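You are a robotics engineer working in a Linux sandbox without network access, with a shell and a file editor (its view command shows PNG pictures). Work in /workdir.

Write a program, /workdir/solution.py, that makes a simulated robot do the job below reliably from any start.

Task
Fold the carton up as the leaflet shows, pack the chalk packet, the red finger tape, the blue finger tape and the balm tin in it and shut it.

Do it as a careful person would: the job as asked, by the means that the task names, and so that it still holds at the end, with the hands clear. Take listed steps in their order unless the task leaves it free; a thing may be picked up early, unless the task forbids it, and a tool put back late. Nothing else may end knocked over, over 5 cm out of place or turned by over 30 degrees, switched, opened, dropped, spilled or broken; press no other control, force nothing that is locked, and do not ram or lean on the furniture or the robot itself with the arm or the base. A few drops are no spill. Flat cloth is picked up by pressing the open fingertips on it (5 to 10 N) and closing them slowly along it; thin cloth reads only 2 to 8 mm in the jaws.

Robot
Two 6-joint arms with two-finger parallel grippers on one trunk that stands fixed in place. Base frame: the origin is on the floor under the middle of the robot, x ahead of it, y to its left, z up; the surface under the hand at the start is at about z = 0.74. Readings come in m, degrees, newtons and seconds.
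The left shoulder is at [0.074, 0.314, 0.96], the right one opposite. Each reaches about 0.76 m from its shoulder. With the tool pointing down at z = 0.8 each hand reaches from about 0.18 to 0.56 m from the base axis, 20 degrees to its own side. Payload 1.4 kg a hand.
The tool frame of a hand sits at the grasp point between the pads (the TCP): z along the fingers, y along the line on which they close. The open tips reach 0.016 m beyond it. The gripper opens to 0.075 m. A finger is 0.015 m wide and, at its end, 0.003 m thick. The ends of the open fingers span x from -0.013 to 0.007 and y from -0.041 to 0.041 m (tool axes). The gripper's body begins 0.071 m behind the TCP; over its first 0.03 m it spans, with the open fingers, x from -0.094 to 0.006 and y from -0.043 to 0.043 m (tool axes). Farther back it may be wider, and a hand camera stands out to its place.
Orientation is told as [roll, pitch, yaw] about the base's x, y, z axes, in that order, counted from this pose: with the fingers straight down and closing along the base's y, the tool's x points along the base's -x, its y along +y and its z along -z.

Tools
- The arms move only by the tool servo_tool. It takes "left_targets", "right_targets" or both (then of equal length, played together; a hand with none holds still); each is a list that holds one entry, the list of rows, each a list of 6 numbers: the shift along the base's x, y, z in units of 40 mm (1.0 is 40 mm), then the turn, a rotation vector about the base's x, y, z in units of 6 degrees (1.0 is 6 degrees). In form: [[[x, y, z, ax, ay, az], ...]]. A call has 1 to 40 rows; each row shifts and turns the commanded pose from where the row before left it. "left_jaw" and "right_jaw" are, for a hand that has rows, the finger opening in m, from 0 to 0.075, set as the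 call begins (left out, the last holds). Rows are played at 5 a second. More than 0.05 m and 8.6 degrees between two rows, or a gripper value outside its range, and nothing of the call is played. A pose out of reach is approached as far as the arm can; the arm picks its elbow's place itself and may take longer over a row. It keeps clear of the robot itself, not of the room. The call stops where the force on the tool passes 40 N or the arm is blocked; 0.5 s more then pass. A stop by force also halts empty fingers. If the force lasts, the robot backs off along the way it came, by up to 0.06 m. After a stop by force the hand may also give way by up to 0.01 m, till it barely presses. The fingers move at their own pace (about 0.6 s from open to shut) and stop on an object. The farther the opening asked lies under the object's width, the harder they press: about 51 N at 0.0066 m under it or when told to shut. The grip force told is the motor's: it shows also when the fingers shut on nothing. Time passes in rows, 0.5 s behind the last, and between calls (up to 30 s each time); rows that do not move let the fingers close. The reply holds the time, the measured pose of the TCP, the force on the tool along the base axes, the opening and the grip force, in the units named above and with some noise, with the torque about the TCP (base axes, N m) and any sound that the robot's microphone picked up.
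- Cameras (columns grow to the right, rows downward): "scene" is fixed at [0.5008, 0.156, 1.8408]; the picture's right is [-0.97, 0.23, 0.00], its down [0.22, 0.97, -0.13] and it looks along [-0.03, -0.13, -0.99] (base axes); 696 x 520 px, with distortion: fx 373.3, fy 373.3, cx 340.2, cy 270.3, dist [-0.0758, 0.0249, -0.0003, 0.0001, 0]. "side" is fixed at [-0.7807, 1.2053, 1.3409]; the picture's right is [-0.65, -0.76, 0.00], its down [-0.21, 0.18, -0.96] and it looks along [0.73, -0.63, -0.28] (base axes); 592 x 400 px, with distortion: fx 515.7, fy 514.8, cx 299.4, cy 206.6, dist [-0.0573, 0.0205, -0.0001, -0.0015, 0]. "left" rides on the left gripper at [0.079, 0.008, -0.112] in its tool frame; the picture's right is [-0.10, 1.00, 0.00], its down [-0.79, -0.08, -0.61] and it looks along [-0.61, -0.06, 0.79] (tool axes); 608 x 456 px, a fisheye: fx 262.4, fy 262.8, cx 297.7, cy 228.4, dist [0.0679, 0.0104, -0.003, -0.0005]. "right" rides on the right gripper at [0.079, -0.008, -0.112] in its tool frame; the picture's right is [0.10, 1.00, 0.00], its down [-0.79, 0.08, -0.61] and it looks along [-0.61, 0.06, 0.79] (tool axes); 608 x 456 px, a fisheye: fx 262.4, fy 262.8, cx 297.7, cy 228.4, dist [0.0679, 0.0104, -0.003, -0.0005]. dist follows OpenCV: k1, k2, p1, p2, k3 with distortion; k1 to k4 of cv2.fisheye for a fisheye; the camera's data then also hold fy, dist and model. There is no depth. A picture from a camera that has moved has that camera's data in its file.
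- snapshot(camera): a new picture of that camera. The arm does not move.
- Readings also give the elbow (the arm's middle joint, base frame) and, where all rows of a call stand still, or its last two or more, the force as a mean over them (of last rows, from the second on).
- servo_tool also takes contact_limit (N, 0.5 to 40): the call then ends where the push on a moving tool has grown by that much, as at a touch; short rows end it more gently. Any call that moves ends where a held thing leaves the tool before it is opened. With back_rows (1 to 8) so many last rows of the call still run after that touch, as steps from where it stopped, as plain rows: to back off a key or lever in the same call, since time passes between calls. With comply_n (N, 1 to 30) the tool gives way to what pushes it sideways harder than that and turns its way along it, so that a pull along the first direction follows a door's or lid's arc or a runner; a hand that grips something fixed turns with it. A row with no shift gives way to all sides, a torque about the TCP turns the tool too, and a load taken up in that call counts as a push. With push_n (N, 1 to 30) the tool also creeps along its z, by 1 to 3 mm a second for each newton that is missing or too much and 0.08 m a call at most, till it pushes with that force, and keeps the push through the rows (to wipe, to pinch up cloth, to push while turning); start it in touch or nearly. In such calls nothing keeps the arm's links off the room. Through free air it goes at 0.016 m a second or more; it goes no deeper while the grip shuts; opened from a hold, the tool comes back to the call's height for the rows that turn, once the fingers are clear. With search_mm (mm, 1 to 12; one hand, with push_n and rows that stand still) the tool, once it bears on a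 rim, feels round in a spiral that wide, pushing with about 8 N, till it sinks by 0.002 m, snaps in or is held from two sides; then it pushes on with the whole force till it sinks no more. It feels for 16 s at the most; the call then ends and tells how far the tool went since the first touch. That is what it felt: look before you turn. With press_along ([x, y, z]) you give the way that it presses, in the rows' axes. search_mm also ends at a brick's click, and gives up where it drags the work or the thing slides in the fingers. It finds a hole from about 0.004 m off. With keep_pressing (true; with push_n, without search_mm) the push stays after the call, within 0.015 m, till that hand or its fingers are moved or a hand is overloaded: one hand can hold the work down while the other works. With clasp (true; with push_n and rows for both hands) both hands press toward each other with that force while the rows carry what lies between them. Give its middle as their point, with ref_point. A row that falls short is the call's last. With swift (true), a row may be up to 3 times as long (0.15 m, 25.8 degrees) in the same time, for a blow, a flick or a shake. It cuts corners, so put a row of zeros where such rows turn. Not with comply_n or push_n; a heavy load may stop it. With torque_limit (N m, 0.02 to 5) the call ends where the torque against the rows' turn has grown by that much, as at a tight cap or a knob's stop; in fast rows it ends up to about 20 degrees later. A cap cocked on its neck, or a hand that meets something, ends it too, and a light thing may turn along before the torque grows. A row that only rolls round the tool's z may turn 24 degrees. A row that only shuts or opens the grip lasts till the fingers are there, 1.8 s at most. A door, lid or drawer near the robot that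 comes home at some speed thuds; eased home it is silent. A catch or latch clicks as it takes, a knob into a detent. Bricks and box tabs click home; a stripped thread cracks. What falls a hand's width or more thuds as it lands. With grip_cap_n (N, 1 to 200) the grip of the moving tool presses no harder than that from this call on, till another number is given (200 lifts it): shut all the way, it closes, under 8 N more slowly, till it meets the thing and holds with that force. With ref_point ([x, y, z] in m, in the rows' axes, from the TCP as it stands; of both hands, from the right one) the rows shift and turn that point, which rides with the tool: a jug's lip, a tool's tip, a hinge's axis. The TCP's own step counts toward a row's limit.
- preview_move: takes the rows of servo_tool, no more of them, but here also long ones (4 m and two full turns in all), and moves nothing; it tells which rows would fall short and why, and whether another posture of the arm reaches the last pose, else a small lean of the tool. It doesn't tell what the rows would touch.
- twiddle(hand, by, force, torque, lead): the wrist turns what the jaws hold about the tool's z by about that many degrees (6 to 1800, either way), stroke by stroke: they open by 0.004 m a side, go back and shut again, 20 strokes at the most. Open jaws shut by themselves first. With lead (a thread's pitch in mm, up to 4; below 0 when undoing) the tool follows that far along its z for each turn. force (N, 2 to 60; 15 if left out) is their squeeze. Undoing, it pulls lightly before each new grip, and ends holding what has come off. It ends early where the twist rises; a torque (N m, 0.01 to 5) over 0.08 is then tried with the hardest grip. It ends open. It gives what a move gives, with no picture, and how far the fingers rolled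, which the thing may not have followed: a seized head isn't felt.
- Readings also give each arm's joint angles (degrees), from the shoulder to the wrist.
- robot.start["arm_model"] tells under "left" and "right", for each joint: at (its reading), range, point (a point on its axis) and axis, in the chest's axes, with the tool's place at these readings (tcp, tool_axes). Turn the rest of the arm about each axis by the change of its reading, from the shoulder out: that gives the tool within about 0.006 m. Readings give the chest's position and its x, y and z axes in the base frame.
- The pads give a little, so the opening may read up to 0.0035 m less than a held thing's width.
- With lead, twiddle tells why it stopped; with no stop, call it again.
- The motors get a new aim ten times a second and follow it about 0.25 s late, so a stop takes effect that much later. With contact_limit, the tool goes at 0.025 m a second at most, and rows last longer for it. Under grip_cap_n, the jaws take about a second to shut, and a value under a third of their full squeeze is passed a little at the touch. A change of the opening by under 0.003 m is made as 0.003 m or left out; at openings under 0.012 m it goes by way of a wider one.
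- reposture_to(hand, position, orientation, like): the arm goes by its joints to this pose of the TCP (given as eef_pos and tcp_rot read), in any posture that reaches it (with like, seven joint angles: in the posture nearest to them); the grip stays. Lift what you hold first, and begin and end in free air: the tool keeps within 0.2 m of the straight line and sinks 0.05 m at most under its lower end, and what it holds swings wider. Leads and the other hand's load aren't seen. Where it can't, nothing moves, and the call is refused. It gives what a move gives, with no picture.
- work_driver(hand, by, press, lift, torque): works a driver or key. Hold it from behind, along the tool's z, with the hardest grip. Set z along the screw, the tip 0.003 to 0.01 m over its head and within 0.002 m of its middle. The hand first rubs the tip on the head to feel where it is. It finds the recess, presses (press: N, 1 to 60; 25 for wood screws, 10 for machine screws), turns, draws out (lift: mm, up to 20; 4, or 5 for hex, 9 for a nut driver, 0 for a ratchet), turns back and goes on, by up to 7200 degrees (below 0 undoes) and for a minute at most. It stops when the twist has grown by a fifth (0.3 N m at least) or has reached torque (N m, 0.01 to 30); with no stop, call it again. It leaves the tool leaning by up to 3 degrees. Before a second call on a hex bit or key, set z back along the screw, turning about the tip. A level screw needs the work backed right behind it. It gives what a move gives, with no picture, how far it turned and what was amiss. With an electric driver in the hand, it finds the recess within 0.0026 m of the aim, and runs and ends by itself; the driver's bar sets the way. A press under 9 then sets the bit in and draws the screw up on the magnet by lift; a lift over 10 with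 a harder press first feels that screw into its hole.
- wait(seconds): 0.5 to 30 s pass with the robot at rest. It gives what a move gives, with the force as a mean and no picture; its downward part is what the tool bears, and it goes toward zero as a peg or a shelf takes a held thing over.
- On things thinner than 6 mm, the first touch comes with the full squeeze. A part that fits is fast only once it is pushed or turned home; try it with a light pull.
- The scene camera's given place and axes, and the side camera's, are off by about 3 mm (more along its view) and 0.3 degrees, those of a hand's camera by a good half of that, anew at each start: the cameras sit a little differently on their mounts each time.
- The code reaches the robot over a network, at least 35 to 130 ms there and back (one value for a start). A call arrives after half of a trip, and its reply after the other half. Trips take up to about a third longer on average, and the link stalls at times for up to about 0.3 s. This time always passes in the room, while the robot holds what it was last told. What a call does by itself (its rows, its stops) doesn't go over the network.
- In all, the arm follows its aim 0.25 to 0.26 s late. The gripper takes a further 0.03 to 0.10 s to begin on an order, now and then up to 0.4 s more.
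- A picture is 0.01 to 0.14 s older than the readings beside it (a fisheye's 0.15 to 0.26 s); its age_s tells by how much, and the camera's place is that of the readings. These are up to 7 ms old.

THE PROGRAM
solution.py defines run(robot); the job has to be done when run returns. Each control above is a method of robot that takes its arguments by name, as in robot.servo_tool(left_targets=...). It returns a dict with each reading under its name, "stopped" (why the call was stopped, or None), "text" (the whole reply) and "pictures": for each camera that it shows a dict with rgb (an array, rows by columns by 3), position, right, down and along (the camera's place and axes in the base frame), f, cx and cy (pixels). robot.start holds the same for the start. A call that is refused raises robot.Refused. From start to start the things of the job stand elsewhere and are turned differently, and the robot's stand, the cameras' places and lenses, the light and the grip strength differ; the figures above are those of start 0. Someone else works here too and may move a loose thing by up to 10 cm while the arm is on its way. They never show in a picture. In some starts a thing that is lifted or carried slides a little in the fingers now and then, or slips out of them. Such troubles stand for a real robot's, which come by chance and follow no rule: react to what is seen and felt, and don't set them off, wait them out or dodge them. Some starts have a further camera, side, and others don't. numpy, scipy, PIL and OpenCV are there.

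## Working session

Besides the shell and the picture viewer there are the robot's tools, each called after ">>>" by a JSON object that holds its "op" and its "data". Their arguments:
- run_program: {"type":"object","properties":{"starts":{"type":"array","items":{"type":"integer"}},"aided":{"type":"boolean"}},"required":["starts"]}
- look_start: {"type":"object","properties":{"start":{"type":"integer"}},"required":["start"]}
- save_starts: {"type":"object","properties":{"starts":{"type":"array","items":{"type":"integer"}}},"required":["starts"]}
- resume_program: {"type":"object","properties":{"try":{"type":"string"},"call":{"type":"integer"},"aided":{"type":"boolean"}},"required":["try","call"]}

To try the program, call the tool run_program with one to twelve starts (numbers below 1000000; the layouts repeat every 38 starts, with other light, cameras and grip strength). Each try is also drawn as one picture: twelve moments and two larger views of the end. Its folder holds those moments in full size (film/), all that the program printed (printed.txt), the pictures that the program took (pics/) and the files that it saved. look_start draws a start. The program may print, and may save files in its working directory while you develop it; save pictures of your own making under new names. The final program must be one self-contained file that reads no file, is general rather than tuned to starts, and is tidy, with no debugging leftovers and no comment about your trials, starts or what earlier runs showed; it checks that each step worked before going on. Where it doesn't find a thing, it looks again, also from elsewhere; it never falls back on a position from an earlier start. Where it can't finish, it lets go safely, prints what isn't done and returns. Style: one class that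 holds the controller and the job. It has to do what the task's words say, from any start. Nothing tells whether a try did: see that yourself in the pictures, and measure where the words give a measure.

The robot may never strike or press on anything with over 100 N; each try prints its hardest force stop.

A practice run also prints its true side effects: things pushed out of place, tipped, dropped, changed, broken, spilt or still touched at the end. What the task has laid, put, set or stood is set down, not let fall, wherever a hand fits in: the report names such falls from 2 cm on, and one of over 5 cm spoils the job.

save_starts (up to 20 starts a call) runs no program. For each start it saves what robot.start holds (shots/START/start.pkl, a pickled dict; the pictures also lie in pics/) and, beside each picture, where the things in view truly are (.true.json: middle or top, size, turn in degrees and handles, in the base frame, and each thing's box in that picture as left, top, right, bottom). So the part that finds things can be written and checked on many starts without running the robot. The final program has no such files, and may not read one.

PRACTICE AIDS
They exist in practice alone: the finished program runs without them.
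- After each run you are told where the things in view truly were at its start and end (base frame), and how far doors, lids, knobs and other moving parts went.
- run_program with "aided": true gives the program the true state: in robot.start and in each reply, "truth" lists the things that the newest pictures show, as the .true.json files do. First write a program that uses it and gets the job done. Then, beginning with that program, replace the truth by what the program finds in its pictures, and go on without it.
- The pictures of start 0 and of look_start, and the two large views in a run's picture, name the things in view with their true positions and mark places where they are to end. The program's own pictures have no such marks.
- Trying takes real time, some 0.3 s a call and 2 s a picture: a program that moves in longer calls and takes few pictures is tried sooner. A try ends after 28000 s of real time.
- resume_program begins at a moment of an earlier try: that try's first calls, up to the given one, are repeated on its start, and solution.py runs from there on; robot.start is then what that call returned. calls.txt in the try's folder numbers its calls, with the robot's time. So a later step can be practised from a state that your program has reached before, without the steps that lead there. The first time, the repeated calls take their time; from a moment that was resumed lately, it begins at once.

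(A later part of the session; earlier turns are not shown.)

```bash
cd /workdir; cat src/f_fold.py
```

```text
    # ------------------------------------------------------------------ folding

    def crease(self, part, shift, camera):
        """The crease of a part whose parent lies flat, `shift` (x, y) along from its middle."""
        panel = PANELS[part]
        return Crease(self.at(*(panel.outward * panel.crease)[:2] + shift, CARD / 2),
                      about(UP, self.place[2]) @ panel.outward, panel.width, camera)

    def start_fold(self, hand, crease, angle, squeeze):
        """Bend flat card up: one finger holds it down behind the crease, the other takes its edge, the hand rolls."""
        def plan(lean):
            turns = [slant(crease.camera, lean, crease.out, roll) for roll in (-2.2, 12, 23, 34)]
            return [Way(foot, turn, -self.arms[hand].press * UP, finger(turn, -crease.out, JAW + 0.002)) for turn in turns]

        foot = crease.at - crease.out * (JAW - crease.width * cos(angle) - 0.005) + CARD / 2 * UP
        if foot[0] < self.edge + 0.03:
            raise OutOfReach(hand, self.edge + 0.038 - foot[0])
        ways = self.choose(hand, map(plan, (0, 12, 22, 28)))
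        try:
            self.pinch(hand, crease, ways, squeeze)
        except Stopped:
            self.arms[hand].press = max(17, self.arms[hand].press - 3)
            raise

    def pinch(self, hand, crease, ways, squeeze):
        """The inner finger is the heel, which has to bear the press so that the outer one, the claw, can slide."""
        def heel(opening):
            return finger(level, -crease.out, opening + 0.002)

        def claw():
            return self.place_of(hand, finger(level, crease.out, self.width(hand))) @ crease.out

        def heel_bears():
            return self.now[hand + "_torque"] @ axis < -0.15 * self.now[hand + "_wrist_force"][2] * JAW / 2

        (foot, level, press, _), axis = ways[0], np.cross(crease.out, UP)
        self.travel(hand, Way(foot + 0.006 * UP, level, spot=heel(JAW)), JAW)
        for share, force in (0.3, -12 * UP), (0.85, press):
            way = Way(foot + level @ (heel(JAW * share) - heel(JAW)), level, force, heel(JAW * share))
            self.move({hand: way}, step=0.004)
        for roll in 1, 2, 3, 4:
            if heel_bears():
                break
            self.move({hand: way._replace(turn=about(axis, roll) @ level)})
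        for opening in 0.068, 0.063, 0.058:
            before = claw()
            self.grip(hand, opening, cap=200, rows=2)
            if before - claw() < 0.0025:
                break
        self.grip(hand, 0.035, cap=squeeze, rows=2)
        foot = np.r_[self.place_of(hand, heel(self.width(hand)))[:2], TABLE + CARD]
        for way in ways[1:]:
            self.move({hand: Way(foot, way.turn, press - 3 * crease.out, heel(self.width(hand) - 0.002))},
                      degrees=2, jaws={hand: 0.035})
            if self.width(hand) < crease.width - 0.003:
                break
        self.move({hand: Way(foot, way.turn, -5 * UP, heel(self.width(hand)))}, jaws={hand: JAW}, cap=200)
        self.move({hand: [Way(foot + UP * z, turn, spot=heel(JAW)) for z, turn in ((0.004, way.turn), (0.06, ways[1].turn))]})

    def swing(self, hand, crease, start, end, press=0, seconds=0, tilts=(7, 1, -5), leans=(15, 25), opening=JAW):
        """Push started card over its crease with the outer finger's pad, and press it there for a while."""
        def contact(angle, tilt=0):
            inset = min(np.interp(angle, [60, 110], [0.010, 0.012]), crease.width * sin(min(angle, 90)) - 0.002)
            if angle < 86 - tilt:
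                return crease.at + rising(out, angle) * crease.width - inset * (UP + out * sin(tilt))
            return crease.at + rising(out, angle) * (crease.width - inset) - rising(out, angle + 90) * CARD / 2

        def plan(tilt, lean):
            turn = slant(crease.camera, lean, -out, tilt)
            spot = finger(turn, out, opening) + 0.002 * X
            return [Way(contact(start, tilt) + out * 0.012, turn, spot=spot)] + [
                Way(contact(angle, tilt), turn, -rising(out, angle) * 5 * ramp(angle, 75, 35), spot) for angle in angles]

        out, last = crease.out, end - 15 * (press > 0)
        angles = np.linspace(start, last, 2 + int((last - start) / 16))
        first, touch, *ways = self.choose(hand, (plan(tilt, lean) for tilt in tilts for lean in leans))
        self.travel(hand, first, opening)
        self.move({hand: touch}, step=0.01)
        self.lead(hand, [(way, rising(out, angle + 90)) for way, angle in zip(ways, angles[1:])],
                  0.21 / crease.width * ramp(start, 95, 45), 8 if press else 12)
        if press:
            self.move({hand: first._replace(at=contact(end), force=unit(rising(out, end + 90) - UP) * press)}, step=0.004)
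        if seconds:
            self.call("wait", seconds=seconds)
        back = [crease.at + rising(out, angle) * (crease.width - 0.008) - rising(out, angle + 90) * CARD
                for angle in np.arange(end, 85, -12)]
        self.move({hand: [first._replace(at=at) for at in back + [crease.at + out * 0.012 + UP * 0.08]]}, step=0.015)

    def fold_sides(self):
        self.fold_side(-self.near)
        self.bring(max(self.bench[0], self.edge + 0.114))
        self.fold_side(self.near)

    def fold_side(self, sign):
        """Card springs back, so a side is folded well past upright, harder each time, till it stays."""
        hand, name = self.front, SIDE_NAMES[sign]
        side, press, unsure = f"{name} side", 12 if sign == self.near else 14.5, {}

        def act(attempt):
            nonlocal press
            crease, angle = self.crease(side, (0, -0.023), self.outward(hand)), self.folds[side]
            if angle < 17:
                unsure[side] = 0, angle + 40
                self.withdraw(self.back)
                self.start_fold(hand, crease, angle, 11 + attempt)
                return
            press = min(20, press + np.clip(0.6 * (89 - angle), 1, 3) * (angle > 70))
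            unsure.update({side: (10, 110), f"{name} front ear": (-50, 10), f"{name} back ear": (-50, 10)})
            self.hold(self.back, (0, 0.065, CARD), 30, 22)
            self.swing(hand, crease, min(angle, 75), 150, press, 15)

        self.fold(f"the {side} does not stay up", lambda: self.look_at_side(sign, unsure),
                  lambda: self.folds[side] > 86.5, act, 12)

    def look_at_side(self, sign, unsure):
        self.look(self.front, (0.04 * sign, -0.11), self.outward(self.front), unsure, 28)

    def fold_ears(self):
        self.bring_back()
        for hand in self.back, self.front:
            self.withdraw(self.other(hand))
            for sign in self.near, -self.near:
                self.fold_ear(hand, sign)
        for sign in -self.near, self.near:
            self.right_side(sign)

    def right_side(self, sign):
        """A side that has sagged would hold its ears up in the way of the inner wall."""
        side, tries = f"{SIDE_NAMES[sign]} side", 0

        def act(_):
            nonlocal tries
            tries += 1
            self.hold(self.back, (0, 0.108, CARD), 30, 24)
            self.swing(self.front, self.crease(side, (0, -0.01), self.outward(self.front)), 72, 93 + 4 * tries)

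        self.fold(f"the {side} sags", lambda: self.look_at_side(sign, {side: (66, 100)}),
                  lambda: self.folds[side] > 87.5 - 2 * tries, act, 6)

    def fold_ear(self, hand, sign):
        back = hand == self.back
        ear = f"{SIDE_NAMES[sign]} {'back' if back else 'front'} ear"
        end, gap = 1 if back else -1, 0.014

        def act(_):
            nonlocal gap
            self.hold(self.other(hand), *(((0, -0.05, CARD), 30, 15) if back else ((0, 0.108, CARD), 30, 24)))
            corner = self.at(sign * 0.0965, end * 0.078)
            axes = self.outward(hand), -sign * self.near * self.robotward
            if self.folds[ear] < 30:
                self.start_ear(hand, corner, *axes, self.folds[ear])
            else:
                gap = max(0.007, gap - 0.004 * (self.folds[ear] > 65))
                self.squeeze_ear(hand, corner, *axes, min(self.folds[ear], 60), gap)

        self.fold(f"the {ear} does not stay in",
                  lambda: self.look(hand, (0.04 * sign, 0.11 * end), self.outward(hand), {ear: (-50, 120)}),
                  lambda: self.folds[ear] > 81, act, 8)

    def start_ear(self, hand, corner, ahead, inward, start):
        """Push an ear, which stands `ahead` from its corner, round to the inside with the outer finger's pad."""
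        def plan(yaw, lean, tilt):
            ways = []
            for angle in np.r_[start - 17, start - 3, np.linspace(start + 5, 85, 10), 60, 30]:
                twist = np.interp(angle, [0, 50], [0, yaw])
                across = inward * cos(angle) - ahead * sin(angle)
                facing = inward * cos(twist) - ahead * sin(twist)
                turn = slant(ahead * cos(twist) + inward * sin(twist), lean, facing, tilt)
                ways.append(Way(corner + (ahead * cos(angle) + inward * sin(angle)) * 0.047
                                - across * np.interp(angle - twist, [0, 60], [0.0015, 0.007])
                                + UP * np.interp(angle, [0, 60], [0.012, 0.02]),
                                turn, across * 2 * (1 < len(ways) < 12), finger(turn, -facing, 0.06)))
            return ways + [raised(ways[-1], TABLE + 0.065)]

        self.grip(hand, 0.06, cap=200, rows=3)
        ways = self.choose(hand, (plan(yaw, *tilts) for yaw in (35, 20, 5) for tilts in ((20, 8), (28, 8), (28, 3))))
        self.travel(hand, ways[0])
        self.move({hand: ways[1:12]}, step=0.012)
        self.move({hand: ways[12:]}, step=0.012)

    def squeeze_ear(self, hand, corner, ahead, inward, start, gap):
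        """Draw an ear on round with the inner finger, and squeeze it toward its side till `gap` is left.

        The finger rises on the way, which keeps the ear's lower corner from digging in.
        """
        def plan(yaw, lean, tilt):
            ways = []
            for angle, opening in zip(angles, [0.055] * 5 + [0.05, 0.044, 0.034, gap]):
                twist = np.interp(angle, [40, 105], [yaw, 0])
                across = inward * cos(angle) - ahead * sin(angle)
                turn = slant(ahead * cos(twist) + inward * sin(twist), lean, X, tilt)
                ways.append(Way(corner - inward * 0.001 + (ahead * cos(angle) + inward * sin(angle)) * 0.041
                                - across * 0.006 + UP * np.interp(angle, [start, 100], [0.015, 0.028]), turn,
                                across * np.interp(angle, [start, 70, 100, 130], [0, 1.5, 1.5, 0]),
                                finger(turn, inward, opening + 0.004)))
            return ways

        angles = [start - 25, start, 65, 80, 100, 115, 130, 145, 180 - np.degrees(np.arcsin((gap - 0.006) / 0.041))]
        self.grip(hand, 0.055, cap=200, rows=3)
        ways = self.choose(hand, (plan(yaw, *tilts) for yaw in (30, 15, 0)
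                                  for tilts in ((20, 0), (28, 0), (20, -6), (28, 6), (28, 12))))
        self.travel(hand, ways[0])
        self.move({hand: ways[1:5]}, step=0.012)
        self.move({hand: ways[5:7]}, step=0.008, jaws={hand: 0.044})
        self.move({hand: ways[7:]}, step=0.008, jaws={hand: gap})
        self.move({hand: raised(ways[-1], TABLE + 0.067)}, step=0.008, jaws={hand: gap + 0.012})

    def fold_front(self):
        """The inner wall is started first, so that a finger gets under it and it leads the roll."""
        hand, clicks, unsure, pressed = self.front, self.clicks, {}, False

        def bent(*parts):
            return sum(self.folds[part] for part in parts)

        def look():
            if self.clicks > clicks:
                unsure.clear()
                self.folds.update({"front wall": 90, "wall top": 88, "inner wall": 92})
            self.look(hand, (0, -0.12), self.robotward, unsure)

        def act(attempt):
            nonlocal pressed
            pressed = bent("front wall") > 80 and not pressed       # only the rolled-in inner wall keeps it so upright
            if pressed:
                self.press_wall_top()
            elif bent("front wall") < 20 and bent("wall top", "inner wall") < 18:
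                unsure["inner wall"] = 0, 50
                self.hold(self.back, (0, 0.108, CARD), 30, 24)
                crease = Crease(self.at(0.028 * self.near, -0.134, CARD / 2), -self.lidward, 0.05, self.robotward)
                self.start_fold(hand, crease, bent("wall top", "inner wall"), 11 + attempt)
            else:
                flat = bent("front wall") < 20
                unsure.update({"front wall": (0, 100), "inner wall": (0, bent("inner wall") + 12 if flat else 120)})
                self.hold(self.back, (0.01 * self.near, 0.01, CARD), 18, 22)
                if flat:
                    self.lift_front()
                    self.folds["front wall"] = 45
                else:
                    self.roll_front()
                    self.folds.update({"front wall": 90, "wall top": 70, "inner wall": 105})

        self.fold("the inner wall's tabs do not click in", look, lambda: pressed and self.clicks > clicks, act, 18)

    def lift_front(self):
        """Get a finger under the inner wall's raised edge and push the front wall up past upright."""
        hand, out = self.front, -self.lidward
        bends = np.cumsum([self.folds[part] for part in ("front wall", "wall top", "inner wall")])
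        widths = np.array([PANELS[part].width for part in ("front wall", "wall top", "inner wall")])
        length = widths @ (cos(bends) - sin(bends)) + 0.0045
        turn = slant(self.robotward, 0, -out, 45)
        spot = finger(turn, out, JAW)
        self.travel(hand, Way(self.at(0, -0.0935 - widths @ cos(bends), 0.005), turn, spot=spot), JAW)
        self.move({hand: Way(self.at(0, -0.0815 - length, 0.005), turn, -out * 2, spot)}, step=0.01)
        self.move({hand: [Way(self.at(0, -0.0815) + rising(out, angle) * np.interp(angle, [4, 30, 100], [length, 0.072, 0.07]),
                              turn, rising(out, angle + 90) * 3.5 * min(1, angle / 20)
                              - rising(out, angle) * 2 * ramp(angle, 60, 30), spot)
                          for angle in np.linspace(8, 105, 16)]}, step=0.01)
        self.move({hand: [Way(self.at(0, y, z), turn, spot=spot) for y, z in ((-0.11, 0.07), (-0.15, 0.075), (-0.17, 0.12))]})

    def roll_front(self):
        """Roll the inner wall over the ears with the inner finger, close to its crease, and squeeze it upright."""
        hand, inward = self.front, self.lidward

        def way(y, z, opening, force=0 * UP, tilt=25):
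            turn = slant(self.robotward, 0, inward, tilt)
            return Way(self.at(0, y, z), turn, force, finger(turn, inward, opening + 0.002))

        def rolling(bend, wall, opening, force):
            top = np.clip(bend - 33, 0, 90)
            return way(-0.0815 - 0.0492 * cos(wall) + 0.0067 * sin(top) + 0.013 * sin(bend) - 0.002 * cos(bend),
                       0.0015 + 0.0492 * sin(wall) + 0.0067 * cos(top) + 0.013 * cos(bend) + 0.002 * sin(bend),
                       opening, force)

        if self.folds["wall top"] + self.folds["inner wall"] < 50:
            opening, push = 0.045, 0
            self.travel(hand, way(-0.15, 0.068, opening), opening)
            self.move({hand: [way(-0.12, 0.068, opening), rolling(20, 90, opening, rising(inward, -10) * 4)]}, step=0.01)
            for bend, force in (45, 11), (65, 13):
                self.move({hand: rolling(bend, 90, opening, rising(inward, -bend) * force)}, step=0.005)
        else:       # card that is bent already would slide from under the inner finger, so the outer one raises the wall
            self.travel(hand, way(-0.15, 0.064, 0.037, tilt=45), 0.037)
            self.lead(hand, [(way(y, 0.064, 0.037, tilt=45), inward) for y in (-0.1, -0.08, -0.066, -0.056)], 1, 6, slack=0.003)
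            opening, push = 0.028, 3
        for more in 0, 3, 6, 9:
            pressing = rolling(82, 88, opening, (push + more) * inward - (14 + more) * UP)
            self.move({hand: pressing}, step=0.005, jaws={hand: opening})
            if self.place_of(hand, pressing.spot)[2] < TABLE + 0.051:
                break
        else:
            self.rise(hand, TABLE + 0.1)
            raise Fault("the inner wall does not go over the ears")
        self.move({hand: rolling(90, 88, 0.026, -14 * UP)}, step=0.005, jaws={hand: 0.026})
        for z, tilt in (0.044, 22), (0.036, 15), (0.026, 8):
            self.move({hand: way(-0.083 + 0.026 * cos(tilt), z, 0.026, -13 * UP, tilt)}, step=0.005)
        for z, opening in (0.02, 0.016), (0.016, 0.009):
            self.move({hand: Way(self.at(0, -0.078, z), slant(self.robotward), -8 * UP)}, step=0.006, jaws={hand: opening})
        self.grip(hand, 0.009, rows=4)
        self.move({hand: Way(self.at(0, -0.078, 0.012), slant(self.robotward))})
        for opening in 0.03, 0.06:
            self.grip(hand, opening, rows=4)
        self.rise(hand, TABLE + 0.1)

    def press_wall_top(self):
        """Press the rolled wall down over each of its tabs, so that they click into the base."""
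        hand, turn = self.front, slant(self.outward(self.front))
        self.withdraw(self.back)
        for x in -0.04, 0.04:
            self.travel(hand, Way(self.at(x, -0.078, 0.06), turn), 0)
            for force in 7, 16, 26:
                self.move({hand: Way(self.at(x, -0.078, 0.053), turn, -force * UP)})

    def crease_lid(self):
        """The wings and the flap need the table behind the lid, so they are creased while it lies flat."""
        for sign in -self.near, self.near:
            self.crease_wing(sign)
        self.bring_back()
        self.crease_flap()

    def crease_wing(self, sign):
        hand, wing, unsure = self.back, f"{SIDE_NAMES[sign]} wing", {}

        def act(attempt):
            angle = self.folds[wing]
            if angle < 17:
                unsure[wing] = 0, angle + 45
                self.withdraw(self.front)
                self.start_fold(hand, self.crease(wing, (0, 0.22), self.lidward), angle, 11 + attempt)
            else:
                unsure[wing] = 10, 110
                self.hold(self.front, (0, 0.16, CARD), 30, 22)
                self.swing(hand, self.crease(wing, (0, 0.245), self.lidward), min(angle, 75), 168, 14, 10 * (angle > 70))

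        self.fold(f"the lid's {wing} does not stay up", lambda: self.look(hand, (0.05 * sign, 0.27), self.lidward, unsure, 22),
                  lambda: self.folds[wing] > 88.5, act, 10)

    def crease_flap(self):
        """The flap is left short of square: its spring against the front wall is what keeps the lid shut."""
        hand, end, unsure = self.back, 112, {}

        def act(attempt):
            nonlocal end
            crease, angle = self.crease("flap", (0, 0), self.robotward), self.folds["flap"]
            if angle < 17:
                unsure["flap"] = 0, angle + 40
                self.withdraw(self.front)
                self.start_fold(hand, crease, angle, 11 + attempt)
            else:
                unsure["flap"] = 10, 90
                end = min(140, end + (56 - angle) / 0.6 * (angle > 38))
                self.hold(self.front, (0, 0.195, CARD), 30, 22)
                self.swing(hand, crease, angle, end, tilts=[35], leans=(0, 12), opening=0.04)

        self.fold("the flap does not stay up", lambda: self.look(hand, (0.05 * self.near, 0.3), self.robotward, unsure),
                  lambda: self.folds["flap"] > 49, act, 10)

    def fold_back(self):
        unsure = {}

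        def act(_):
            self.hold(self.front, (0, -0.01, CARD), 20, 22)
            if self.folds["back wall"] < 10:
                unsure["back wall"] = 0, 30
                self.lift_lid()
            else:
                unsure["back wall"] = 6, 60
                self.push_back_wall()

        turn = slant(self.robotward, 0, -self.lidward, 20)
        self.persist("the back wall does not come up",
                     lambda: self.peer(self.back, Way(self.at(0.07 * self.near, 0.3, 0.17), turn), unsure),
                     lambda: self.folds["back wall"] > 28, act, 6)

    def lift_lid(self):
        """Lift the lid by its near wing, so that it stays high enough for a finger to get under it."""
        hand, lidward, turn = self.back, self.lidward, slant(self.lidward)

        def way(angle, force=0):
            at = self.at(0.09 * self.near, 0.0815, CARD / 2) + rising(lidward, angle) * 0.12 + rising(lidward, angle + 90) * 0.018
            return Way(at, turn, force * (rising(lidward, angle + 90) * 2.5 + rising(lidward, angle) * 2))

        self.travel(hand, way(self.folds["back wall"]), 0.04)
        self.grip(hand, 0, cap=10)
        self.move({hand: [way(angle, 1) for angle in np.arange(8, 61, 8.5)]}, step=0.01)
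        self.move({hand: [way(angle) for angle in (50, 40, 30)]}, step=0.01)
        self.grip(hand, 0.04, cap=200)
        self.move({hand: Way(way(30).at + 0.07 * UP - 0.03 * lidward, turn)})

    def on_lid(self, wall, lid, distance):
        """A point of the lid's outside and the way to push there, with the back wall and the lid at these angles."""
        inward = rising(self.lidward, wall + lid + 90)
        return (self.at(0, 0.0815, CARD / 2) + rising(self.lidward, wall) * 0.049
                + rising(self.lidward, wall + lid) * distance - inward * 0.002), inward

    def push_back_wall(self):
        """Push the lid up from below till the back wall stands, and hold it so till the crease has set."""
        hand, lidward = self.back, self.lidward
        turn = slant(self.robotward, 0, -lidward, 45)
        spot = finger(turn, lidward, JAW)
        under = self.on_lid(self.folds["back wall"], self.folds["lid"], 0.153)[0]
        under[2] = max(TABLE + 0.006, under[2] - 0.028)
        self.travel(hand, Way(under + lidward * 0.04, turn, spot=spot), JAW)
        self.move({hand: Way(under - lidward * 0.018, turn, spot=spot)}, step=0.015)
        steps = [self.on_lid(angle, 5, 0.128) for angle in (*range(15, 86, 10), 93)]
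        self.lead(hand, [(Way(at, turn, spot=spot), inward) for at, inward in steps], 1.5, 5)
        self.call("wait", seconds=15)
        self.move({hand: [Way(self.on_lid(angle, 0, 0.128)[0], turn, spot=spot) for angle in range(80, 29, -10)]}, step=0.01)
        self.move({hand: Way(self.at(0, 0.32, 0.1), turn, spot=spot)})
        self.folds["back wall"] = 42
```

```bash
cd /workdir; cat src/c_arm.py
```

```text
    # ------------------------------------------------------------------ the arms

    def make_arm(self, hand):
        start = self.robot.start
        model = start["arm_model"][hand]
        origin, chest = np.array(start["chest position"]), np.array(start["chest axes"]).T
        return SimpleNamespace(
            zero=np.radians(model["at"])[JOINTS], limits=np.radians(model["range"])[JOINTS],
            points=np.array(model["point"])[JOINTS] @ chest.T + origin,
            axes=np.array([unit(chest @ model["axis"][j]) for j in JOINTS]),
            tcp=chest @ model["tcp"] + origin, turn=square(chest @ np.array(model["tool_axes"]).T),
            error=np.zeros(len(ARM_ERROR)), droop=np.zeros(6), post=None, press=26)

    def chain(self, hand, q):
        """By the told model: TCP, tool axes, Jacobian, and the joints' places and axes."""
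        arm = self.arms[hand]
        turn, shift, points, axes = np.eye(3), np.zeros(3), [], []
        for point, axis, step in zip(arm.points, arm.axes, spin(arm.axes * (q - arm.zero)[:, None])):
            points.append(turn @ point + shift)
            axes.append(turn @ axis)
            shift = shift + turn @ (point - step @ point)
            turn = turn @ step
        tcp, points, axes = turn @ arm.tcp + shift, np.array(points), np.array(axes)
        return tcp, turn @ arm.turn, np.vstack([np.cross(axes, tcp - points).T, axes.T]), points, axes

    def true_pose(self, hand, q, error=None):
        """Where the tool truly is when the joints read q."""
        e = self.arms[hand].error if error is None else error
        tcp, turn, _, points, axes = self.chain(hand, q)
        centres = np.vstack([(points[1:4] + points[2:5]) / 2, points[4], tcp + turn @ [-0.044, 0, -0.1]])
        mass = np.cumsum(LINK_MASS[::-1])[::-1]
        moment = np.cumsum((centres * LINK_MASS[:, None])[::-1], 0)[::-1] - mass[:, None] * points[1:]
        weight = (axes[1:] * np.cross(moment, -9.81 * UP)).sum(1)[:4] - [9, 5, 0.5, 0]
        tcp, turn, _, points, _ = self.chain(hand, q + e[:6] + np.r_[0, e[6:10] * weight, 0])
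        tcp = tcp + e[15:17] @ (points[2:4] - points[1:3])
        tilt = spin(np.r_[e[13:15], 0])
        return points[0] + tilt @ (tcp - points[0]) + e[10:13] - self.arms[hand].bias @ e[:6], tilt @ turn

    def elbow(self, hand, q):
        """The elbow's bend as it is read, or as it truly is if that is less."""
        arm = self.arms[hand]
        shoulder, joint, wrist = self.chain(hand, q + arm.error[:6])[3][1:4]
        upper, fore = np.linalg.norm([joint - shoulder, wrist - joint], axis=1)
        spans = np.linalg.norm([wrist - shoulder, wrist - shoulder - arm.bias @ arm.error[:6]], axis=1)
        read, true = np.arccos(np.clip((spans ** 2 - upper ** 2 - fore ** 2) / (2 * upper * fore), -1, 1))
        return q[2] + min(0, true - read)

    def solve(self, hand, tcp, turn, q):
        """The joint readings near q that truly give this pose, or None if it is out of reach."""
        limits = self.arms[hand].limits
        for _ in range(50):
            here, axes = self.true_pose(hand, q)
            miss = np.r_[tcp - here, 0.2 * between(axes, turn)]
            if np.linalg.norm(miss) < 2e-4:
                return q
            jacobian = self.chain(hand, q)[2] * np.repeat([1, 0.2], 3)[:, None]
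            step = np.linalg.solve(jacobian.T @ jacobian + 1e-5 * np.eye(6), jacobian.T @ miss)
            q = np.clip(q + step * min(1, 0.4 / np.abs(step).max()), limits[:, 0] + 0.05, limits[:, 1] - 0.05)
        return None

    def posture(self, hand, way):
        """The usual, elbow-up joint angles for a point of a path, or None."""
        foot = self.arms[hand].points[0]
        heading = np.arctan2(way.at[1] - foot[1], way.at[0] - foot[0])
        first = self.arms[hand].axes[0, 2] * heading
        return self.solve(hand, way.at - way.turn @ way.spot, way.turn,
                          np.r_[first, np.radians([30, 100, 30, 90, 0])])

    def clear_of_room(self, way):
        """Whether the hand keeps off the wall and off the leaflet, which leans back from its foot."""
        points = hull(way)
        shadow = points[:, :2] - (points[:, 2:] - TABLE) * X[:2]
        return (points[:, 1].min() > self.wall + 0.005
                and np.linalg.norm(shadow[:, None] - self.leaflet[:, :2], axis=2).min(initial=1) > 0.004)

    def hindrance(self, hand, ways, elbow=40):
        """What keeps the arm from following the ways in comfort: "reach", "body", or None."""
        arm, q, rows = self.arms[hand], self.posture(hand, ways[0]), []
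        tcp, turn = self.chain(hand, arm.command)[:2]
        for way in ways:
            q = None if q is None else self.solve(hand, way.at - way.turn @ way.spot, way.turn, q)
            if q is None or self.elbow(hand, q) < np.radians(elbow) or not self.clear_of_room(way):
                return "reach"
            command = q + way.force @ self.lever(hand, q, way.spot) * (1 / STIFFNESS + FLEX)
            if np.minimum(command - arm.limits[:, 0], arm.limits[:, 1] - command).min() < np.radians(4):
                return "reach"
            to, axes = self.chain(hand, command)[:2]
            to = to - CHEST_MARGIN * X * (to[0] < 0.35)
            if (to + GRIPPER_CORNERS @ axes.T)[:, 0].min() < CHEST_FRONT:
                return "body"
            rows.append(np.r_[(to - tcp) / 0.04, np.degrees(between(turn, axes)) / 6].tolist())
            tcp, turn = to, axes
        text = self.call("preview_move", **{hand + "_targets": [rows]})["text"]
        return None if "would fall" not in text else "body" if "robot's body" in text else "reach"

    def choose(self, hand, plans, elbow=40):
        """The first of the plans (each a list of ways) that suits the arm."""
        hindrances = []
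        for ways in plans:
            hindrances.append(self.hindrance(hand, ways, elbow))
            if not hindrances[-1]:
                return ways
        raise OutOfReach(hand, 0.016 if "body" in hindrances else -0.016)

    def joints(self, hand):
        """The joint readings, sharpened by the finer reading of the tool's pose."""
        q = np.radians(self.now[hand + "_joint angles"])[JOINTS]
        tcp, turn, jacobian, _, _ = self.chain(hand, q)
        read = Rotation.from_euler("xyz", self.now[hand + "_tcp_rot"], degrees=True).as_matrix() @ DOWN
        miss = np.r_[self.now[hand + "_eef_pos"] - tcp, between(turn, read)]
        return q + np.clip(0.5 * np.linalg.lstsq(jacobian, miss, rcond=1e-2)[0], -0.002, 0.002)

    def load(self, hand):
        """The joint torques that go into pushing on something."""
        arm = self.arms[hand]
        return STIFFNESS * (arm.command - self.joints(hand) - FRICTION * arm.heading - arm.droop)

    def pose(self, hand):
        return self.true_pose(hand, self.joints(hand) - FLEX * self.load(hand))

    def place_of(self, hand, spot=TIP):
        tcp, turn = self.pose(hand)
        return tcp + turn @ spot

    def lever(self, hand, q, spot):
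        """The Jacobian of a spot of the tool."""
        _, turn, jacobian, _, _ = self.chain(hand, q + self.arms[hand].error[:6])
        return jacobian[:3] + np.cross(jacobian[3:].T, turn @ spot).T

    def push(self, hand, spot=TIP):
        """The force with which the spot pushes, told mostly by the joints with least friction."""
        weight = 1 / (FRICTION * STIFFNESS)
        lever = self.lever(hand, self.joints(hand), spot)
        return np.linalg.lstsq(lever.T * weight[:, None], self.load(hand) * weight, rcond=None)[0]

    def aim(self, hand, spot=TIP):
        """The last point of the hand's path."""
        tcp, turn = self.true_pose(hand, self.arms[hand].goal)
        return Way(tcp + turn @ spot, turn, self.arms[hand].force, spot)

    def width(self, hand):
        return self.now[hand + "_width"]

    def call(self, control, **arguments):
        try:
            reply = getattr(self.robot, control)(**arguments)
        except self.robot.Refused as refusal:
            raise Fault(f"{control} was refused: {refusal}") from refusal
        if "left_eef_pos" in reply:
            self.now = reply
        self.clicks += sum(heard.count("click") for heard in re.findall(r"heard:.*", reply["text"]))
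        return reply

    def take_over(self, hand):
        """Plan on from where the arm reads, as the robot does after a stop."""
        arm = self.arms[hand]
        arm.goal = arm.command = self.joints(hand)
        arm.heading, arm.force, arm.spot, arm.post = np.zeros(6), np.zeros(3), TIP, None

    def line(self, hand, ways, step, degrees):
        """Rows (joints, force, spot) along straight lines through the ways; joints bridge what is out of reach."""
        q, last = self.arms[hand].goal, self.aim(hand, ways[0].spot)
        rows, skipped = [np.r_[q, last.force, last.spot]], 0
        for way in ways:
            turn = between(last.turn, way.turn)
            count = int(np.ceil(max(np.linalg.norm(way.at - last.at) / step, 1e-3,
                                    np.degrees(np.linalg.norm(turn)) / degrees,
                                    np.linalg.norm(way.force - last.force) / 3)))
            for part in np.arange(1, count + 1) / count:
                at, force, spot = (last[k] + part * (way[k] - last[k]) for k in (0, 2, 3))
                axes = spin(turn * part) @ last.turn
                q = (self.posture(hand, Way(at, axes, spot=spot)) if skipped
                     else self.solve(hand, at - axes @ spot, axes, rows[-1][:6]))
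                if q is not None and self.elbow(hand, q) > STRAIGHT_ELBOW:
                    rows += list(np.linspace(rows[-1], np.r_[q, force, spot], skipped + 2)[1:])
                    skipped = 0
                elif part < 1:
                    skipped += 1
                else:
                    raise Fault(f"the {hand} hand cannot reach {at.round(3)}")
            last = way
        return rows[1:]

    def move(self, paths, step=0.02, degrees=5, jaws=None, cap=None):
        """Move one hand or both along their ways, by at most `step` and `degrees` a row."""
        self.play({hand: self.line(hand, [ways] if isinstance(ways, Way) else ways, step, degrees)
                   for hand, ways in paths.items()}, jaws, cap)

    def grip(self, hand, opening, cap=None, rows=5):
        arm = self.arms[hand]
        self.play({hand: [np.r_[arm.goal, arm.force, arm.spot]] * rows}, {hand: opening}, cap, ease=False)

    def play(self, plans, jaws=None, cap=None, ease=True):
        """Play planned rows; the command leads them by what friction, droop and the push will take."""
        commands, ends = {}, {}
        longest = max(len(plan) for plan in plans.values())
        beat = np.arange(longest + 3 if ease and longest > 1 else longest)
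        pace = np.minimum(1, np.minimum((beat + 1) / 2.5, (len(beat) - beat) / 4)) if ease else np.ones(longest)
        for hand, plan in plans.items():
            arm = self.arms[hand]
            plan = np.array([np.r_[arm.goal, arm.force, arm.spot]] + list(plan))
            along = np.cumsum(pace) / pace.sum() * (len(plan) - 1)
            plan = np.stack([np.interp(along, np.arange(len(plan)), column) for column in plan.T], 1)
            goal, heading, commands[hand] = arm.goal, arm.heading, []
            for q, force, spot in zip(plan[:, :6], plan[:, 6:9], plan[:, 9:]):
                heading, goal = np.clip(heading + (q - goal) / np.radians(0.15), -1, 1), q
                command = (q + FRICTION * heading + arm.droop
                           + force @ self.lever(hand, q, spot) * (1 / STIFFNESS + FLEX))
                commands[hand].append(np.clip(command, arm.limits[:, 0] + 0.02, arm.limits[:, 1] - 0.02))
            ends[hand] = dict(goal=goal, heading=heading, force=force, spot=spot, post=None)
        extras = {hand + "_jaw": float(np.clip(opening, 0, JAW)) for hand, opening in (jaws or {}).items()}
        self.send(commands, dict(extras, grip_cap_n=cap) if cap else extras)
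        for hand, end in ends.items():
            vars(self.arms[hand]).update(end)

    def rows(self, hand, commands):
        """The rows of servo_tool that lead through these commanded joint angles."""
        poses = [self.chain(hand, q)[:2] for q in [self.arms[hand].command, *commands]]
        return np.array([np.r_[(b[0] - a[0]) / 0.04, np.degrees(between(a[1], b[1])) / 6]
                         for a, b in zip(poses, poses[1:])])

    def send(self, commands, extras):
        """Send commanded joint angles to the robot, as many at a time as it takes."""
        hands, stops = list(commands), 0
        todo = np.array(list(commands.values()))
        while todo.shape[1]:
            rows = np.array([self.rows(hand, part) for hand, part in zip(hands, todo)])
            size = np.maximum(np.linalg.norm(rows[..., :3], axis=2) / 1.2, np.linalg.norm(rows[..., 3:], axis=2) / 1.4)
            split = size.max(0).astype(int) + 1
            count = np.searchsorted(np.cumsum(split), 40, side="right")
            rows = np.repeat(rows[:, :count] / split[:count, None], split[:count], axis=1)
            order = {hand + "_targets": [part.tolist()] for hand, part in zip(hands, rows)}
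            if np.abs(rows).max() > 1e-6 and "would fall" in self.call("preview_move", **order)["text"]:
                raise Fault("a move would fall short")
            stopped = self.call("servo_tool", **order, **extras)["stopped"]
            if not stopped:
                for hand, part in zip(hands, todo):
                    self.arms[hand].command = part[count - 1]
                todo = todo[:, count:]
                continue
            # A stop halts both arms where they are. Carry on from there if card has only slid between the
            # fingers, or if an arm that hangs askew counts as blocked although it has arrived.
            self.lost |= set(HANDS)
            stops += 1
            where = re.search(r"row (\d+) \((\w+) hand", stopped)
            if not where or stops > 4 or not re.search("held thing left|blocked", stopped):
                raise Stopped(stopped)
            todo = todo[:, np.searchsorted(np.cumsum(split), int(where[1])):]
            todo = np.array([todo[hands.index(hand)] if hand in hands else
                             np.tile(self.arms[hand].command, (todo.shape[1], 1)) for hand in HANDS])
            hands = list(HANDS)
            if "blocked" in stopped:
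                if abs(todo[hands.index(where[2]), 0] - self.joints(where[2])).max() > 4 * DEGREE:
                    raise Stopped(stopped)
                todo[hands.index(where[2]), 0] = self.joints(where[2])
            for hand in HANDS:
                self.arms[hand].command = self.joints(hand)

    def find_command(self, hand):
        """After a stop, tell the robot anew, in free air, which pose the hand is commanded to."""
        tcp, turn = self.chain(hand, self.arms[hand].command)[:2]
        angles = Rotation.from_matrix(turn @ DOWN.T).as_euler("xyz", degrees=True)
        self.call("reposture_to", hand=hand, position=tcp.tolist(), orientation=angles.tolist(),
                  like=list(self.now[hand + "_joint angles"]))
        self.lost.discard(hand)

    def lead(self, hand, steps, force, most, slack=0.006):
        """Push something along the steps, (way, direction), with whatever force it turns out to take."""
        for way, direction in steps:
            for _ in range(4):
                self.move({hand: way._replace(force=way.force + force * direction)}, step=0.01)
                lag = (way.at - self.place_of(hand, way.spot)) @ direction
                give = (direction @ self.lever(hand, self.arms[hand].goal, way.spot)) ** 2 @ (1 / STIFFNESS + FLEX)
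                spent, force = force == most, np.clip(force + 0.7 * lag / give, 0, most)
                if lag < slack or spent:
                    break
        return force
```

```bash
cd /workdir; cat src/e_about.py src/g_pack.py
```

```text
    # ------------------------------------------------------------------ getting about the carton

    def at(self, x, y, z=0.0):
        """A point given in the carton's frame."""
        return np.r_[self.place[:2], TABLE] + about(UP, self.place[2]) @ [x, y, z]

    @property
    def lidward(self):
        return about(UP, self.place[2]) @ Y

    @property
    def robotward(self):
        return about(UP, self.place[2]) @ X * self.near

    def outward(self, hand):
        """From the carton toward the end that the hand works at."""
        return self.lidward if hand == self.back else -self.lidward

    def other(self, hand):
        return self.front if hand == self.back else self.back

    def clearance(self, start, end):
        """The level at which a hand passes over all that stands near the line between two points."""
        turns, shifts = panel_frames(self.place, self.folds)
        owner = RIMS[:, 6].astype(int)
        points = np.einsum("nij,nj->ni", turns[owner], RIMS[:, :3]) + shifts[owner] - start * [1, 1, 0]
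        run = (end - start)[:2]
        nearest = np.clip(points[:, :2] @ run / max(run @ run, 1e-9), 0, 1)[:, None] * run
        return points[np.linalg.norm(points[:, :2] - nearest, axis=1) < 0.11, 2].max(initial=TABLE + 0.025) + 0.025

    def homeward(self, hand, point):
        return unit(np.r_[self.arms[hand].points[0, :2] - point[:2], 0])

    def lifted(self, hand, way, level):
        """The way raised to the level; the fingers swing outward where the arm would not reach so high."""
        above, axis = raised(way, level), np.cross(UP, self.homeward(hand, way.at))
        for lean in range(8, 49, 8):
            q = self.posture(hand, above)
            if above.at[2] == way.at[2] or q is not None and self.elbow(hand, q) > np.radians(27):
                break
            above = raised(way._replace(turn=about(axis, lean) @ way.turn), level)
        return above

    def rise(self, hand, level):
        """Stop pushing, and lift the hand to the level."""
        here = self.aim(hand, self.arms[hand].spot)
        if here.force.any() or hull(here)[:, 2].min() < level - 0.004:
            self.move({hand: [raised(here, 0), self.lifted(hand, here, level)]})

    def travel(self, hand, way, jaw=None):
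        """Go over the top of everything to a point of a path, and come down on it."""
        level = self.clearance(self.aim(hand).at, way.at)
        self.rise(hand, level)
        if hand in self.lost:
            self.find_command(hand)
        above = self.lifted(hand, way, level)
        self.move({hand: above}, step=0.03, degrees=7, **({} if jaw is None else dict(jaws={hand: jaw}, cap=200)))
        if above.at[2] > way.at[2] or way.force.any():
            self.move({hand: way}, step=0.012)

    def withdraw(self, hand):
        home = HOME * [1, HANDS[hand], 1]
        if np.linalg.norm((self.aim(hand).at - home)[:2]) > 0.01:
            self.travel(hand, Way(home, DOWN))

    def recover(self):
        """Let go of the card and get both hands up and out of each other's way, from wherever they are."""
        for hand in sorted(HANDS, key=lambda hand: self.arms[hand].post is not None):
            try:
                if hand in self.lost:
                    self.take_over(hand)
                if 0.002 < self.width(hand) < JAW - 0.005:
                    self.grip(hand, JAW, cap=200)
                self.rise(hand, TABLE + 0.13)
                if hand in self.lost:
                    self.find_command(hand)
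                if self.place is not None:
                    self.withdraw(hand)
            except Fault as fault:
                print(f"The {hand} hand could not draw back:", fault)

    def hold(self, hand, spot, tilt, force, inward=0):
        """Hold the carton down at a spot of its frame, with shut fingers that slant in from the hand's end."""
        if self.arms[hand].post != spot:
            turns = (slant(self.robotward, lean, -self.outward(hand), tilt) for lean in (0, 10, 20))
            way, = self.choose(hand, ([Way(self.at(*spot), turn, -force * UP - inward * self.outward(hand))]
                                      for turn in turns), elbow=30)
            self.travel(hand, Way(way.at + 0.006 * UP, way.turn), 0)
            self.move({hand: way}, step=0.004)
            self.arms[hand].post = spot

    def peer(self, hand, way, unsure):
        """Look at the carton from a pose, or from nearer home if that is out of reach, and note what has changed."""
        homeward, level = self.homeward(hand, way.at), hull(way)[:, 2].min()
        askew = np.arctan2(np.cross(way.turn[:, 0], homeward)[2], way.turn[:, 0] @ homeward)
        ways = (raised(Way(way.at + homeward * short,
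                           about(np.cross(UP, homeward), 250 * short) @ spin(UP * askew * share) @ way.turn), level)
                for short, share in ((0, 0), (0.015, 0), (-0.02, 0), (0.03, 0.15), (0.06, 0.4), (0.1, 0.8), (0.14, 1)))
        self.travel(hand, self.choose(hand, ([way] for way in ways))[0], JAW)
        view = self.view(hand)
        self.note(view, unsure)
        return view

    def look(self, hand, spot, camera, unsure, lean=15):
        """Look at a spot of the carton's frame from a side."""
        point = self.at(*spot)
        self.peer(hand, raised(Way(point, slant(camera, lean)), max(TABLE + 0.09, self.clearance(point, point))), unsure)

    def fold(self, failure, look, done, act, tries):
        """Persist in a fold; slide the carton where it has strayed, or where the work is out of reach."""
        def act_or_slide(attempt):
            ahead = np.clip(self.place[0], self.first_bench[0], self.bench[0] + 0.05)
            if (abs(np.r_[self.place[:2] - [ahead, self.bench[1]], wrap(self.place[2] - self.bench[2])]) > [0.04, 0.035, 9]).any():
                return self.bring(ahead)
            try:
                act(attempt)
            except OutOfReach as trouble:
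                self.recover()
                self.bring(max(self.place[0] + trouble.shift, self.edge + 0.04))

        self.persist(failure, look, done, act_or_slide, tries)

    def bring_back(self):
        if self.place[0] > self.bench[0] + 0.02:
            self.bring(self.bench[0])

    def bring(self, ahead):
        """Slide the carton, under a fingertip of each hand, till it lies square at the bench and so far ahead."""
        def miss():
            return np.r_[goal[:2] - self.place[:2], wrap(goal[2] - self.place[2])]

        def there():
            return (abs(miss()) < np.multiply([0.006, 0.012, 2.5], 1 + max(0, drags - 2) / 2)).all()

        def drag(attempt):
            nonlocal drags
            shift = miss() * 0.6 ** (attempt - drags)       # a shorter drag after one that could not be made
            places = [self.place + shift * part for part in np.linspace(0, 1, 2 + int(abs(shift[2]) / 8))]
            paths = {}
            for hand, y in (self.front, -0.06), (self.back, 0.19):
                x = self.near * np.clip((self.at(0, y)[0] - ahead) * 0.6, -0.06, min(0.06, ahead - self.edge - 0.025))
                points = [np.r_[place[:2], TABLE] + about(UP, place[2]) @ [x, y, CARD] for place in places]
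                pull = unit(points[-1] - points[0]) * 5.5
                paths[hand] = self.choose(hand, (
                    [Way(point, slant(-X, lean), pull - 12 * UP) for point, lean in zip(points, np.linspace(*leans, len(points)))]
                    for leans in sorted(product((0, 12, 24), repeat=2), key=sum)))
            drags += 1
            for hand, ways in paths.items():
                self.travel(hand, Way(ways[0].at + 0.003 * UP, ways[0].turn), 0)
            self.move({hand: ways[0]._replace(force=-12 * UP) for hand, ways in paths.items()}, step=0.004)
            starts = {hand: self.place_of(hand) - ways[0].at for hand, ways in paths.items()}
            self.move(paths, step=0.008)
            for _ in range(3):
                lags = {hand: (ways[-1].at + starts[hand] - self.place_of(hand)) * [1, 1, 0] for hand, ways in paths.items()}
                if max(map(np.linalg.norm, lags.values())) > 0.004:
                    self.move({hand: ways[-1]._replace(force=self.arms[hand].force + 170 * lags[hand].clip(-0.015, 0.015))
                               for hand, ways in paths.items()})
            ends = {hand: Way(np.r_[self.place_of(hand)[:2], TABLE + CARD], ways[-1].turn) for hand, ways in paths.items()}
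            self.move({hand: [way._replace(force=-12 * UP), way, raised(way, TABLE + 0.08)] for hand, way in ends.items()})
            self.place = self.place + 0.9 * shift

        goal, drags = np.r_[ahead, self.bench[1:]], 0
        self.persist("the carton does not slide into place",
                     lambda: self.look(self.front, (0, -0.06), self.outward(self.front), {}), there, drag, 10)
    # ------------------------------------------------------------------ the things

    def in_the_way(self, name, point):
        """Whether the item, at this point, would be under the blank on its route, or under a hand that reaches far."""
        room = ITEMS[name].radius + 0.045
        for place in self.route:
            x, y = (about(UP, -place[2]) @ np.r_[point[:2] - place[:2], 0])[:2]
            if np.hypot(max(0, abs(x) - 0.135), max(0, y - 0.31, -0.17 - y)) < room:
                return True
        return any(np.linalg.norm((place + 0.17 * self.homeward(ITEMS[other].hand, place) - point)[:2]) < room
                   for other, place in self.items.items() if other != name and self.distance(other) > 0.64)

    def make_room(self):
        """Set aside the things that lie where the carton is to be slid and folded, and slide it there."""
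        self.route = [self.place + np.r_[self.first_bench[:2] - self.place[:2], wrap(self.bench[2] - self.place[2])] * part
                      for part in np.linspace(0.2, 1, 5)] + [self.bench]
        for name in sorted(ITEMS, key=self.distance):
            self.clear_away(name)
        self.bring(self.first_bench[0])
        self.route = [self.bench]

    def clear_away(self, name):
        def look():
            self.search(name)
            if self.in_the_way(name, self.items[name]):
                self.close_look(name)

        self.persist(f"the {name} cannot be moved out of the way", look,
                     lambda: not self.in_the_way(name, self.items[name]), lambda _: self.set_aside(name), 5)

    def distance(self, name):
        """How far the item lies from its arm's foot."""
        return np.linalg.norm(self.items.get(name, TABLE_MIDDLE)[:2] - self.arms[ITEMS[name].hand].points[0, :2])

    def search(self, name):
        """Look for an item whose place is not known with the scene camera, and failing that with the hands' cameras."""
        if name not in self.items:
            self.find_items(self.overview(), [name])
        for (hand, side), y, x in product(HANDS.items(), (0.34, 0.18), (0.3, 0.47)):
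            if name not in self.items:
                self.withdraw(self.other(hand))
                self.travel(hand, Way(np.array([x, side * y, TABLE + 0.17]), slant(-X, 20)), JAW)
                self.find_items([self.view(hand)], [name])
        if name not in self.items:
            raise Fault(f"the {name} is nowhere to be seen")

    def grasps(self, name, lean, skews):
        """The ways of taking the item, with this lean, that keep the hand off the other things."""
        item, place = ITEMS[name], self.items[name]
        homeward = self.homeward(item.hand, place)
        if item.round:
            cameras = [about(UP, angle) @ homeward for angle in (0, 30, -30, 60, -60, 90, -90)]
        else:
            lengthwise = about(UP, place[2]) @ X
            cameras = [about(UP, skew) @ lengthwise * sign for skew in skews for sign in (1, -1)]
            cameras = [camera for camera in cameras if camera @ homeward > -0.3]
        point = np.r_[place[:2], TABLE + 0.006]
        short = ramp(lean, 44, 54) * 0.012        # at full stretch the fingertips take the item short of its middle
        ways = [Way(point + short * (camera + UP / 2), slant(camera, lean)) for camera in cameras]
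        return [way for way in ways if self.spares(name, way)]

    def spares(self, name, way):
        """Whether the low parts of the hand stay clear of the other items."""
        low = hull(way)[hull(way)[:, 2] < TABLE + 0.045, :2]
        return all(np.linalg.norm(low - place[:2], axis=1).min() > ITEMS[other].radius + 0.012
                   for other, place in self.items.items() if other != name)

    def reachable(self, hand, way):
        return not self.hindrance(hand, [raised(way, TABLE + 0.055), way], elbow=28)

    def close_look(self, name):
        """Find the item anew from just over it; someone may have moved it."""
        hand = ITEMS[name].hand
        self.withdraw(self.other(hand))
        for _ in range(3):
            self.search(name)
            place = self.items[name]
            cameras = [about(UP, angle) @ self.homeward(hand, place) for angle in (0, 50, -50, 90, -90)]
            over = (Way(np.r_[place[:2], TABLE + 0.09] + camera * short, slant(camera, lean)) for camera in cameras
                    for lean, short in ((10, 0), (0, -0.03), (25, 0.01), (35, 0.04), (45, 0.08), (45, 0.16)))
            self.travel(hand, self.choose(hand, ([way] for way in over))[0], JAW)
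            seen = self.find_item(self.view(hand), name, place, 0.13, 0.002)[1]
            if seen is None:
                del self.items[name]
                continue
            self.items[name] = seen
            if np.linalg.norm((seen - place)[:2]) < 0.04:
                return
        raise Fault(f"the {name} is not to be seen from close by")

    def carry(self, name, take, put):
        """Take the item at one point of a path and set it down at another, or else back where it was."""
        hand = ITEMS[name].hand

        def held():
            return 0.04 < self.width(hand) < 0.058

        def set_down(way):
            self.rise(hand, TABLE + 0.03)
            for step in self.lifted(hand, way, self.clearance(self.aim(hand).at, way.at)), way:
                if held():
                    self.travel(hand, step)
            if held():
                self.items[name] = np.r_[way.at[:2], np.degrees(np.arctan2(way.turn[1, 1], way.turn[0, 1])) + 90]
            self.grip(hand, self.width(hand) + 0.011 if held() else JAW, cap=200, rows=4)
            self.rise(hand, TABLE + 0.07)

        self.travel(hand, take, JAW)
        if self.place_of(hand)[2] > take.at[2] + 0.008:
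            raise Fault(f"a finger has come down on the {name}")
        self.grip(hand, 0, cap=9, rows=7)
        for way in put, put, take, take:
            try:
                return set_down(way)
            except Fault as fault:
                print("Trying again:", fault)
                for each in self.lost:
                    self.take_over(each)
        raise Fault(f"the {name} cannot be set down")

    def free_spots(self, name):
        """Places on the bare table, in easy reach and out of the way, nearest to the item first."""
        hand = ITEMS[name].hand
        bare = cv2.erode(self.ground.astype(np.uint8), np.ones((19, 19))) > 0
        spots = TABLE_GRID[::3, ::3][bare[::3, ::3]]
        reach = np.linalg.norm((spots - self.arms[hand].points[0])[:, :2], axis=1)
        spots = spots[(reach < 0.53) & (spots[:, 0] > 0.33) & (spots[:, 1] > self.wall + 0.08)]
        for other, place in self.items.items():
            if other != name:
                spots = spots[np.linalg.norm(spots[:, :2] - place[:2], axis=1) > ITEMS[other].radius + 0.075]
        spots = spots[np.argsort(np.linalg.norm(spots[:, :2] - self.items[name][:2], axis=1))]
        return [spot for spot in spots
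                if not any(self.in_the_way(name, spot + 0.012 * way) for way in (X, Y, -X, -Y))][:40:4]

    def set_aside(self, name):
        """Move the item to a free spot, from where it is easily taken."""
        hand, spots = ITEMS[name].hand, self.free_spots(name)
        takes = ((way, lean) for skews, lean in product(([0], [12, -12], [24, -24]), (5, 20, 35, 44, 48, 51, 54))
                 for way in self.grasps(name, lean, skews) if self.reachable(hand, way))
        take = None
        for take, lean in takes:
            for spot in spots:
                put = Way(spot + (take.at[2] - TABLE - 0.001) * UP, slant(self.homeward(hand, spot), lean))
                if self.spares(name, put) and self.reachable(hand, put):
                    return self.carry(name, take, put)
        if take or ITEMS[name].round:
            raise Fault(f"the {name} cannot be set aside")
        self.draw_near(name)

    def draw_near(self, name):
        """Slide a packet that cannot be taken where it lies toward the arm, under a fingertip."""
        item, place = ITEMS[name], self.items[name]
        homeward = self.homeward(item.hand, place)
        top = np.r_[place[:2], TABLE + item.height] + homeward * 0.012
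        pull = 2 * homeward - 5 * UP
        start, end = self.choose(item.hand, ([Way(top + homeward * slide, slant(homeward, lean - 120 * slide), pull)
                                              for slide in (0, 0.1)] for lean in (24, 36, 45, 52, 56)), elbow=28)
        self.travel(item.hand, Way(top + 0.005 * UP, start.turn), 0)
        self.move({item.hand: [start._replace(force=-5 * UP), end, end._replace(force=-5 * UP), raised(end, TABLE + 0.06)]},
                  step=0.006)
        self.items[name] = place + np.r_[homeward[:2] * 0.07, 0]

    def pack(self):
        for name in ITEMS:
            self.pack_item(name)

    def packed(self, name):
        x, y = (about(UP, -self.place[2]) @ np.r_[self.items[name][:2] - self.place[:2], 0])[:2]
        return abs(x) < 0.08 and abs(y) < 0.065

    def gap(self, name, points):
        """How far the points lie from the item."""
        item, place = ITEMS[name], self.items[name]
        offsets = abs((points - np.r_[place[:2], TABLE]) @ about(UP, place[2]))[:, :2]
        if item.round:
            return np.linalg.norm(offsets, axis=1) - item.radius
        return np.linalg.norm((offsets - item.solids[0][1].max(0)[:2]).clip(0), axis=1)

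    def slot(self, name):
        """The item's own place in the carton, or the nearest one where it and the fingers have room."""
        grid = np.array([ITEMS[name].slot, *product(np.linspace(-0.052, 0.052, 27), np.linspace(-0.04, 0.04, 21))])
        spots = self.at(0, 0) - grid @ [self.robotward, self.near * self.lidward]
        cost = np.linalg.norm(grid - grid[0], axis=1)
        for other in filter(self.packed, set(self.items) - {name}):
            for along, room in (0, 0.031), (0.031, 0.01), (-0.031, 0.01):
                cost += 30 * (room - self.gap(other, spots + along * self.robotward)).clip(0)
        return spots[cost.argmin()]

    def pack_item(self, name):
        item, hand = ITEMS[name], ITEMS[name].hand

        def look():
            self.withdraw(self.other(hand))
            self.look_in(hand)
            seen = self.find_item(self.inside, name, self.slot(name), 0.03, 0.001)[1]
            if seen is None:
                self.close_look(name)
            else:
                self.items[name] = seen

        def act(_):
            for lean, swerve in product((8, 17, 26), (0, 25) if item.round else (0,)):
                camera = self.outward(hand) * cos(swerve) + self.robotward * sin(swerve) if item.round else self.robotward
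                put = Way(self.slot(name) + (0.005 + CARD) * UP, slant(camera, lean))
                take = next((way for way in self.grasps(name, lean, [0]) if self.reachable(hand, way)), None)
                if take and self.reachable(hand, put):
                    return self.carry(name, take, put)
            self.set_aside(name)

        self.persist(f"the {name} does not get into the carton", look, lambda: self.packed(name), act, 8)

    def look_in(self, hand):
        turn = slant(self.robotward, 5, -self.outward(hand), 15)
        self.inside = self.peer(hand, Way(self.at(0, 0, 0.12) + self.outward(hand) * 0.01 - self.robotward * 0.02, turn), {})
```

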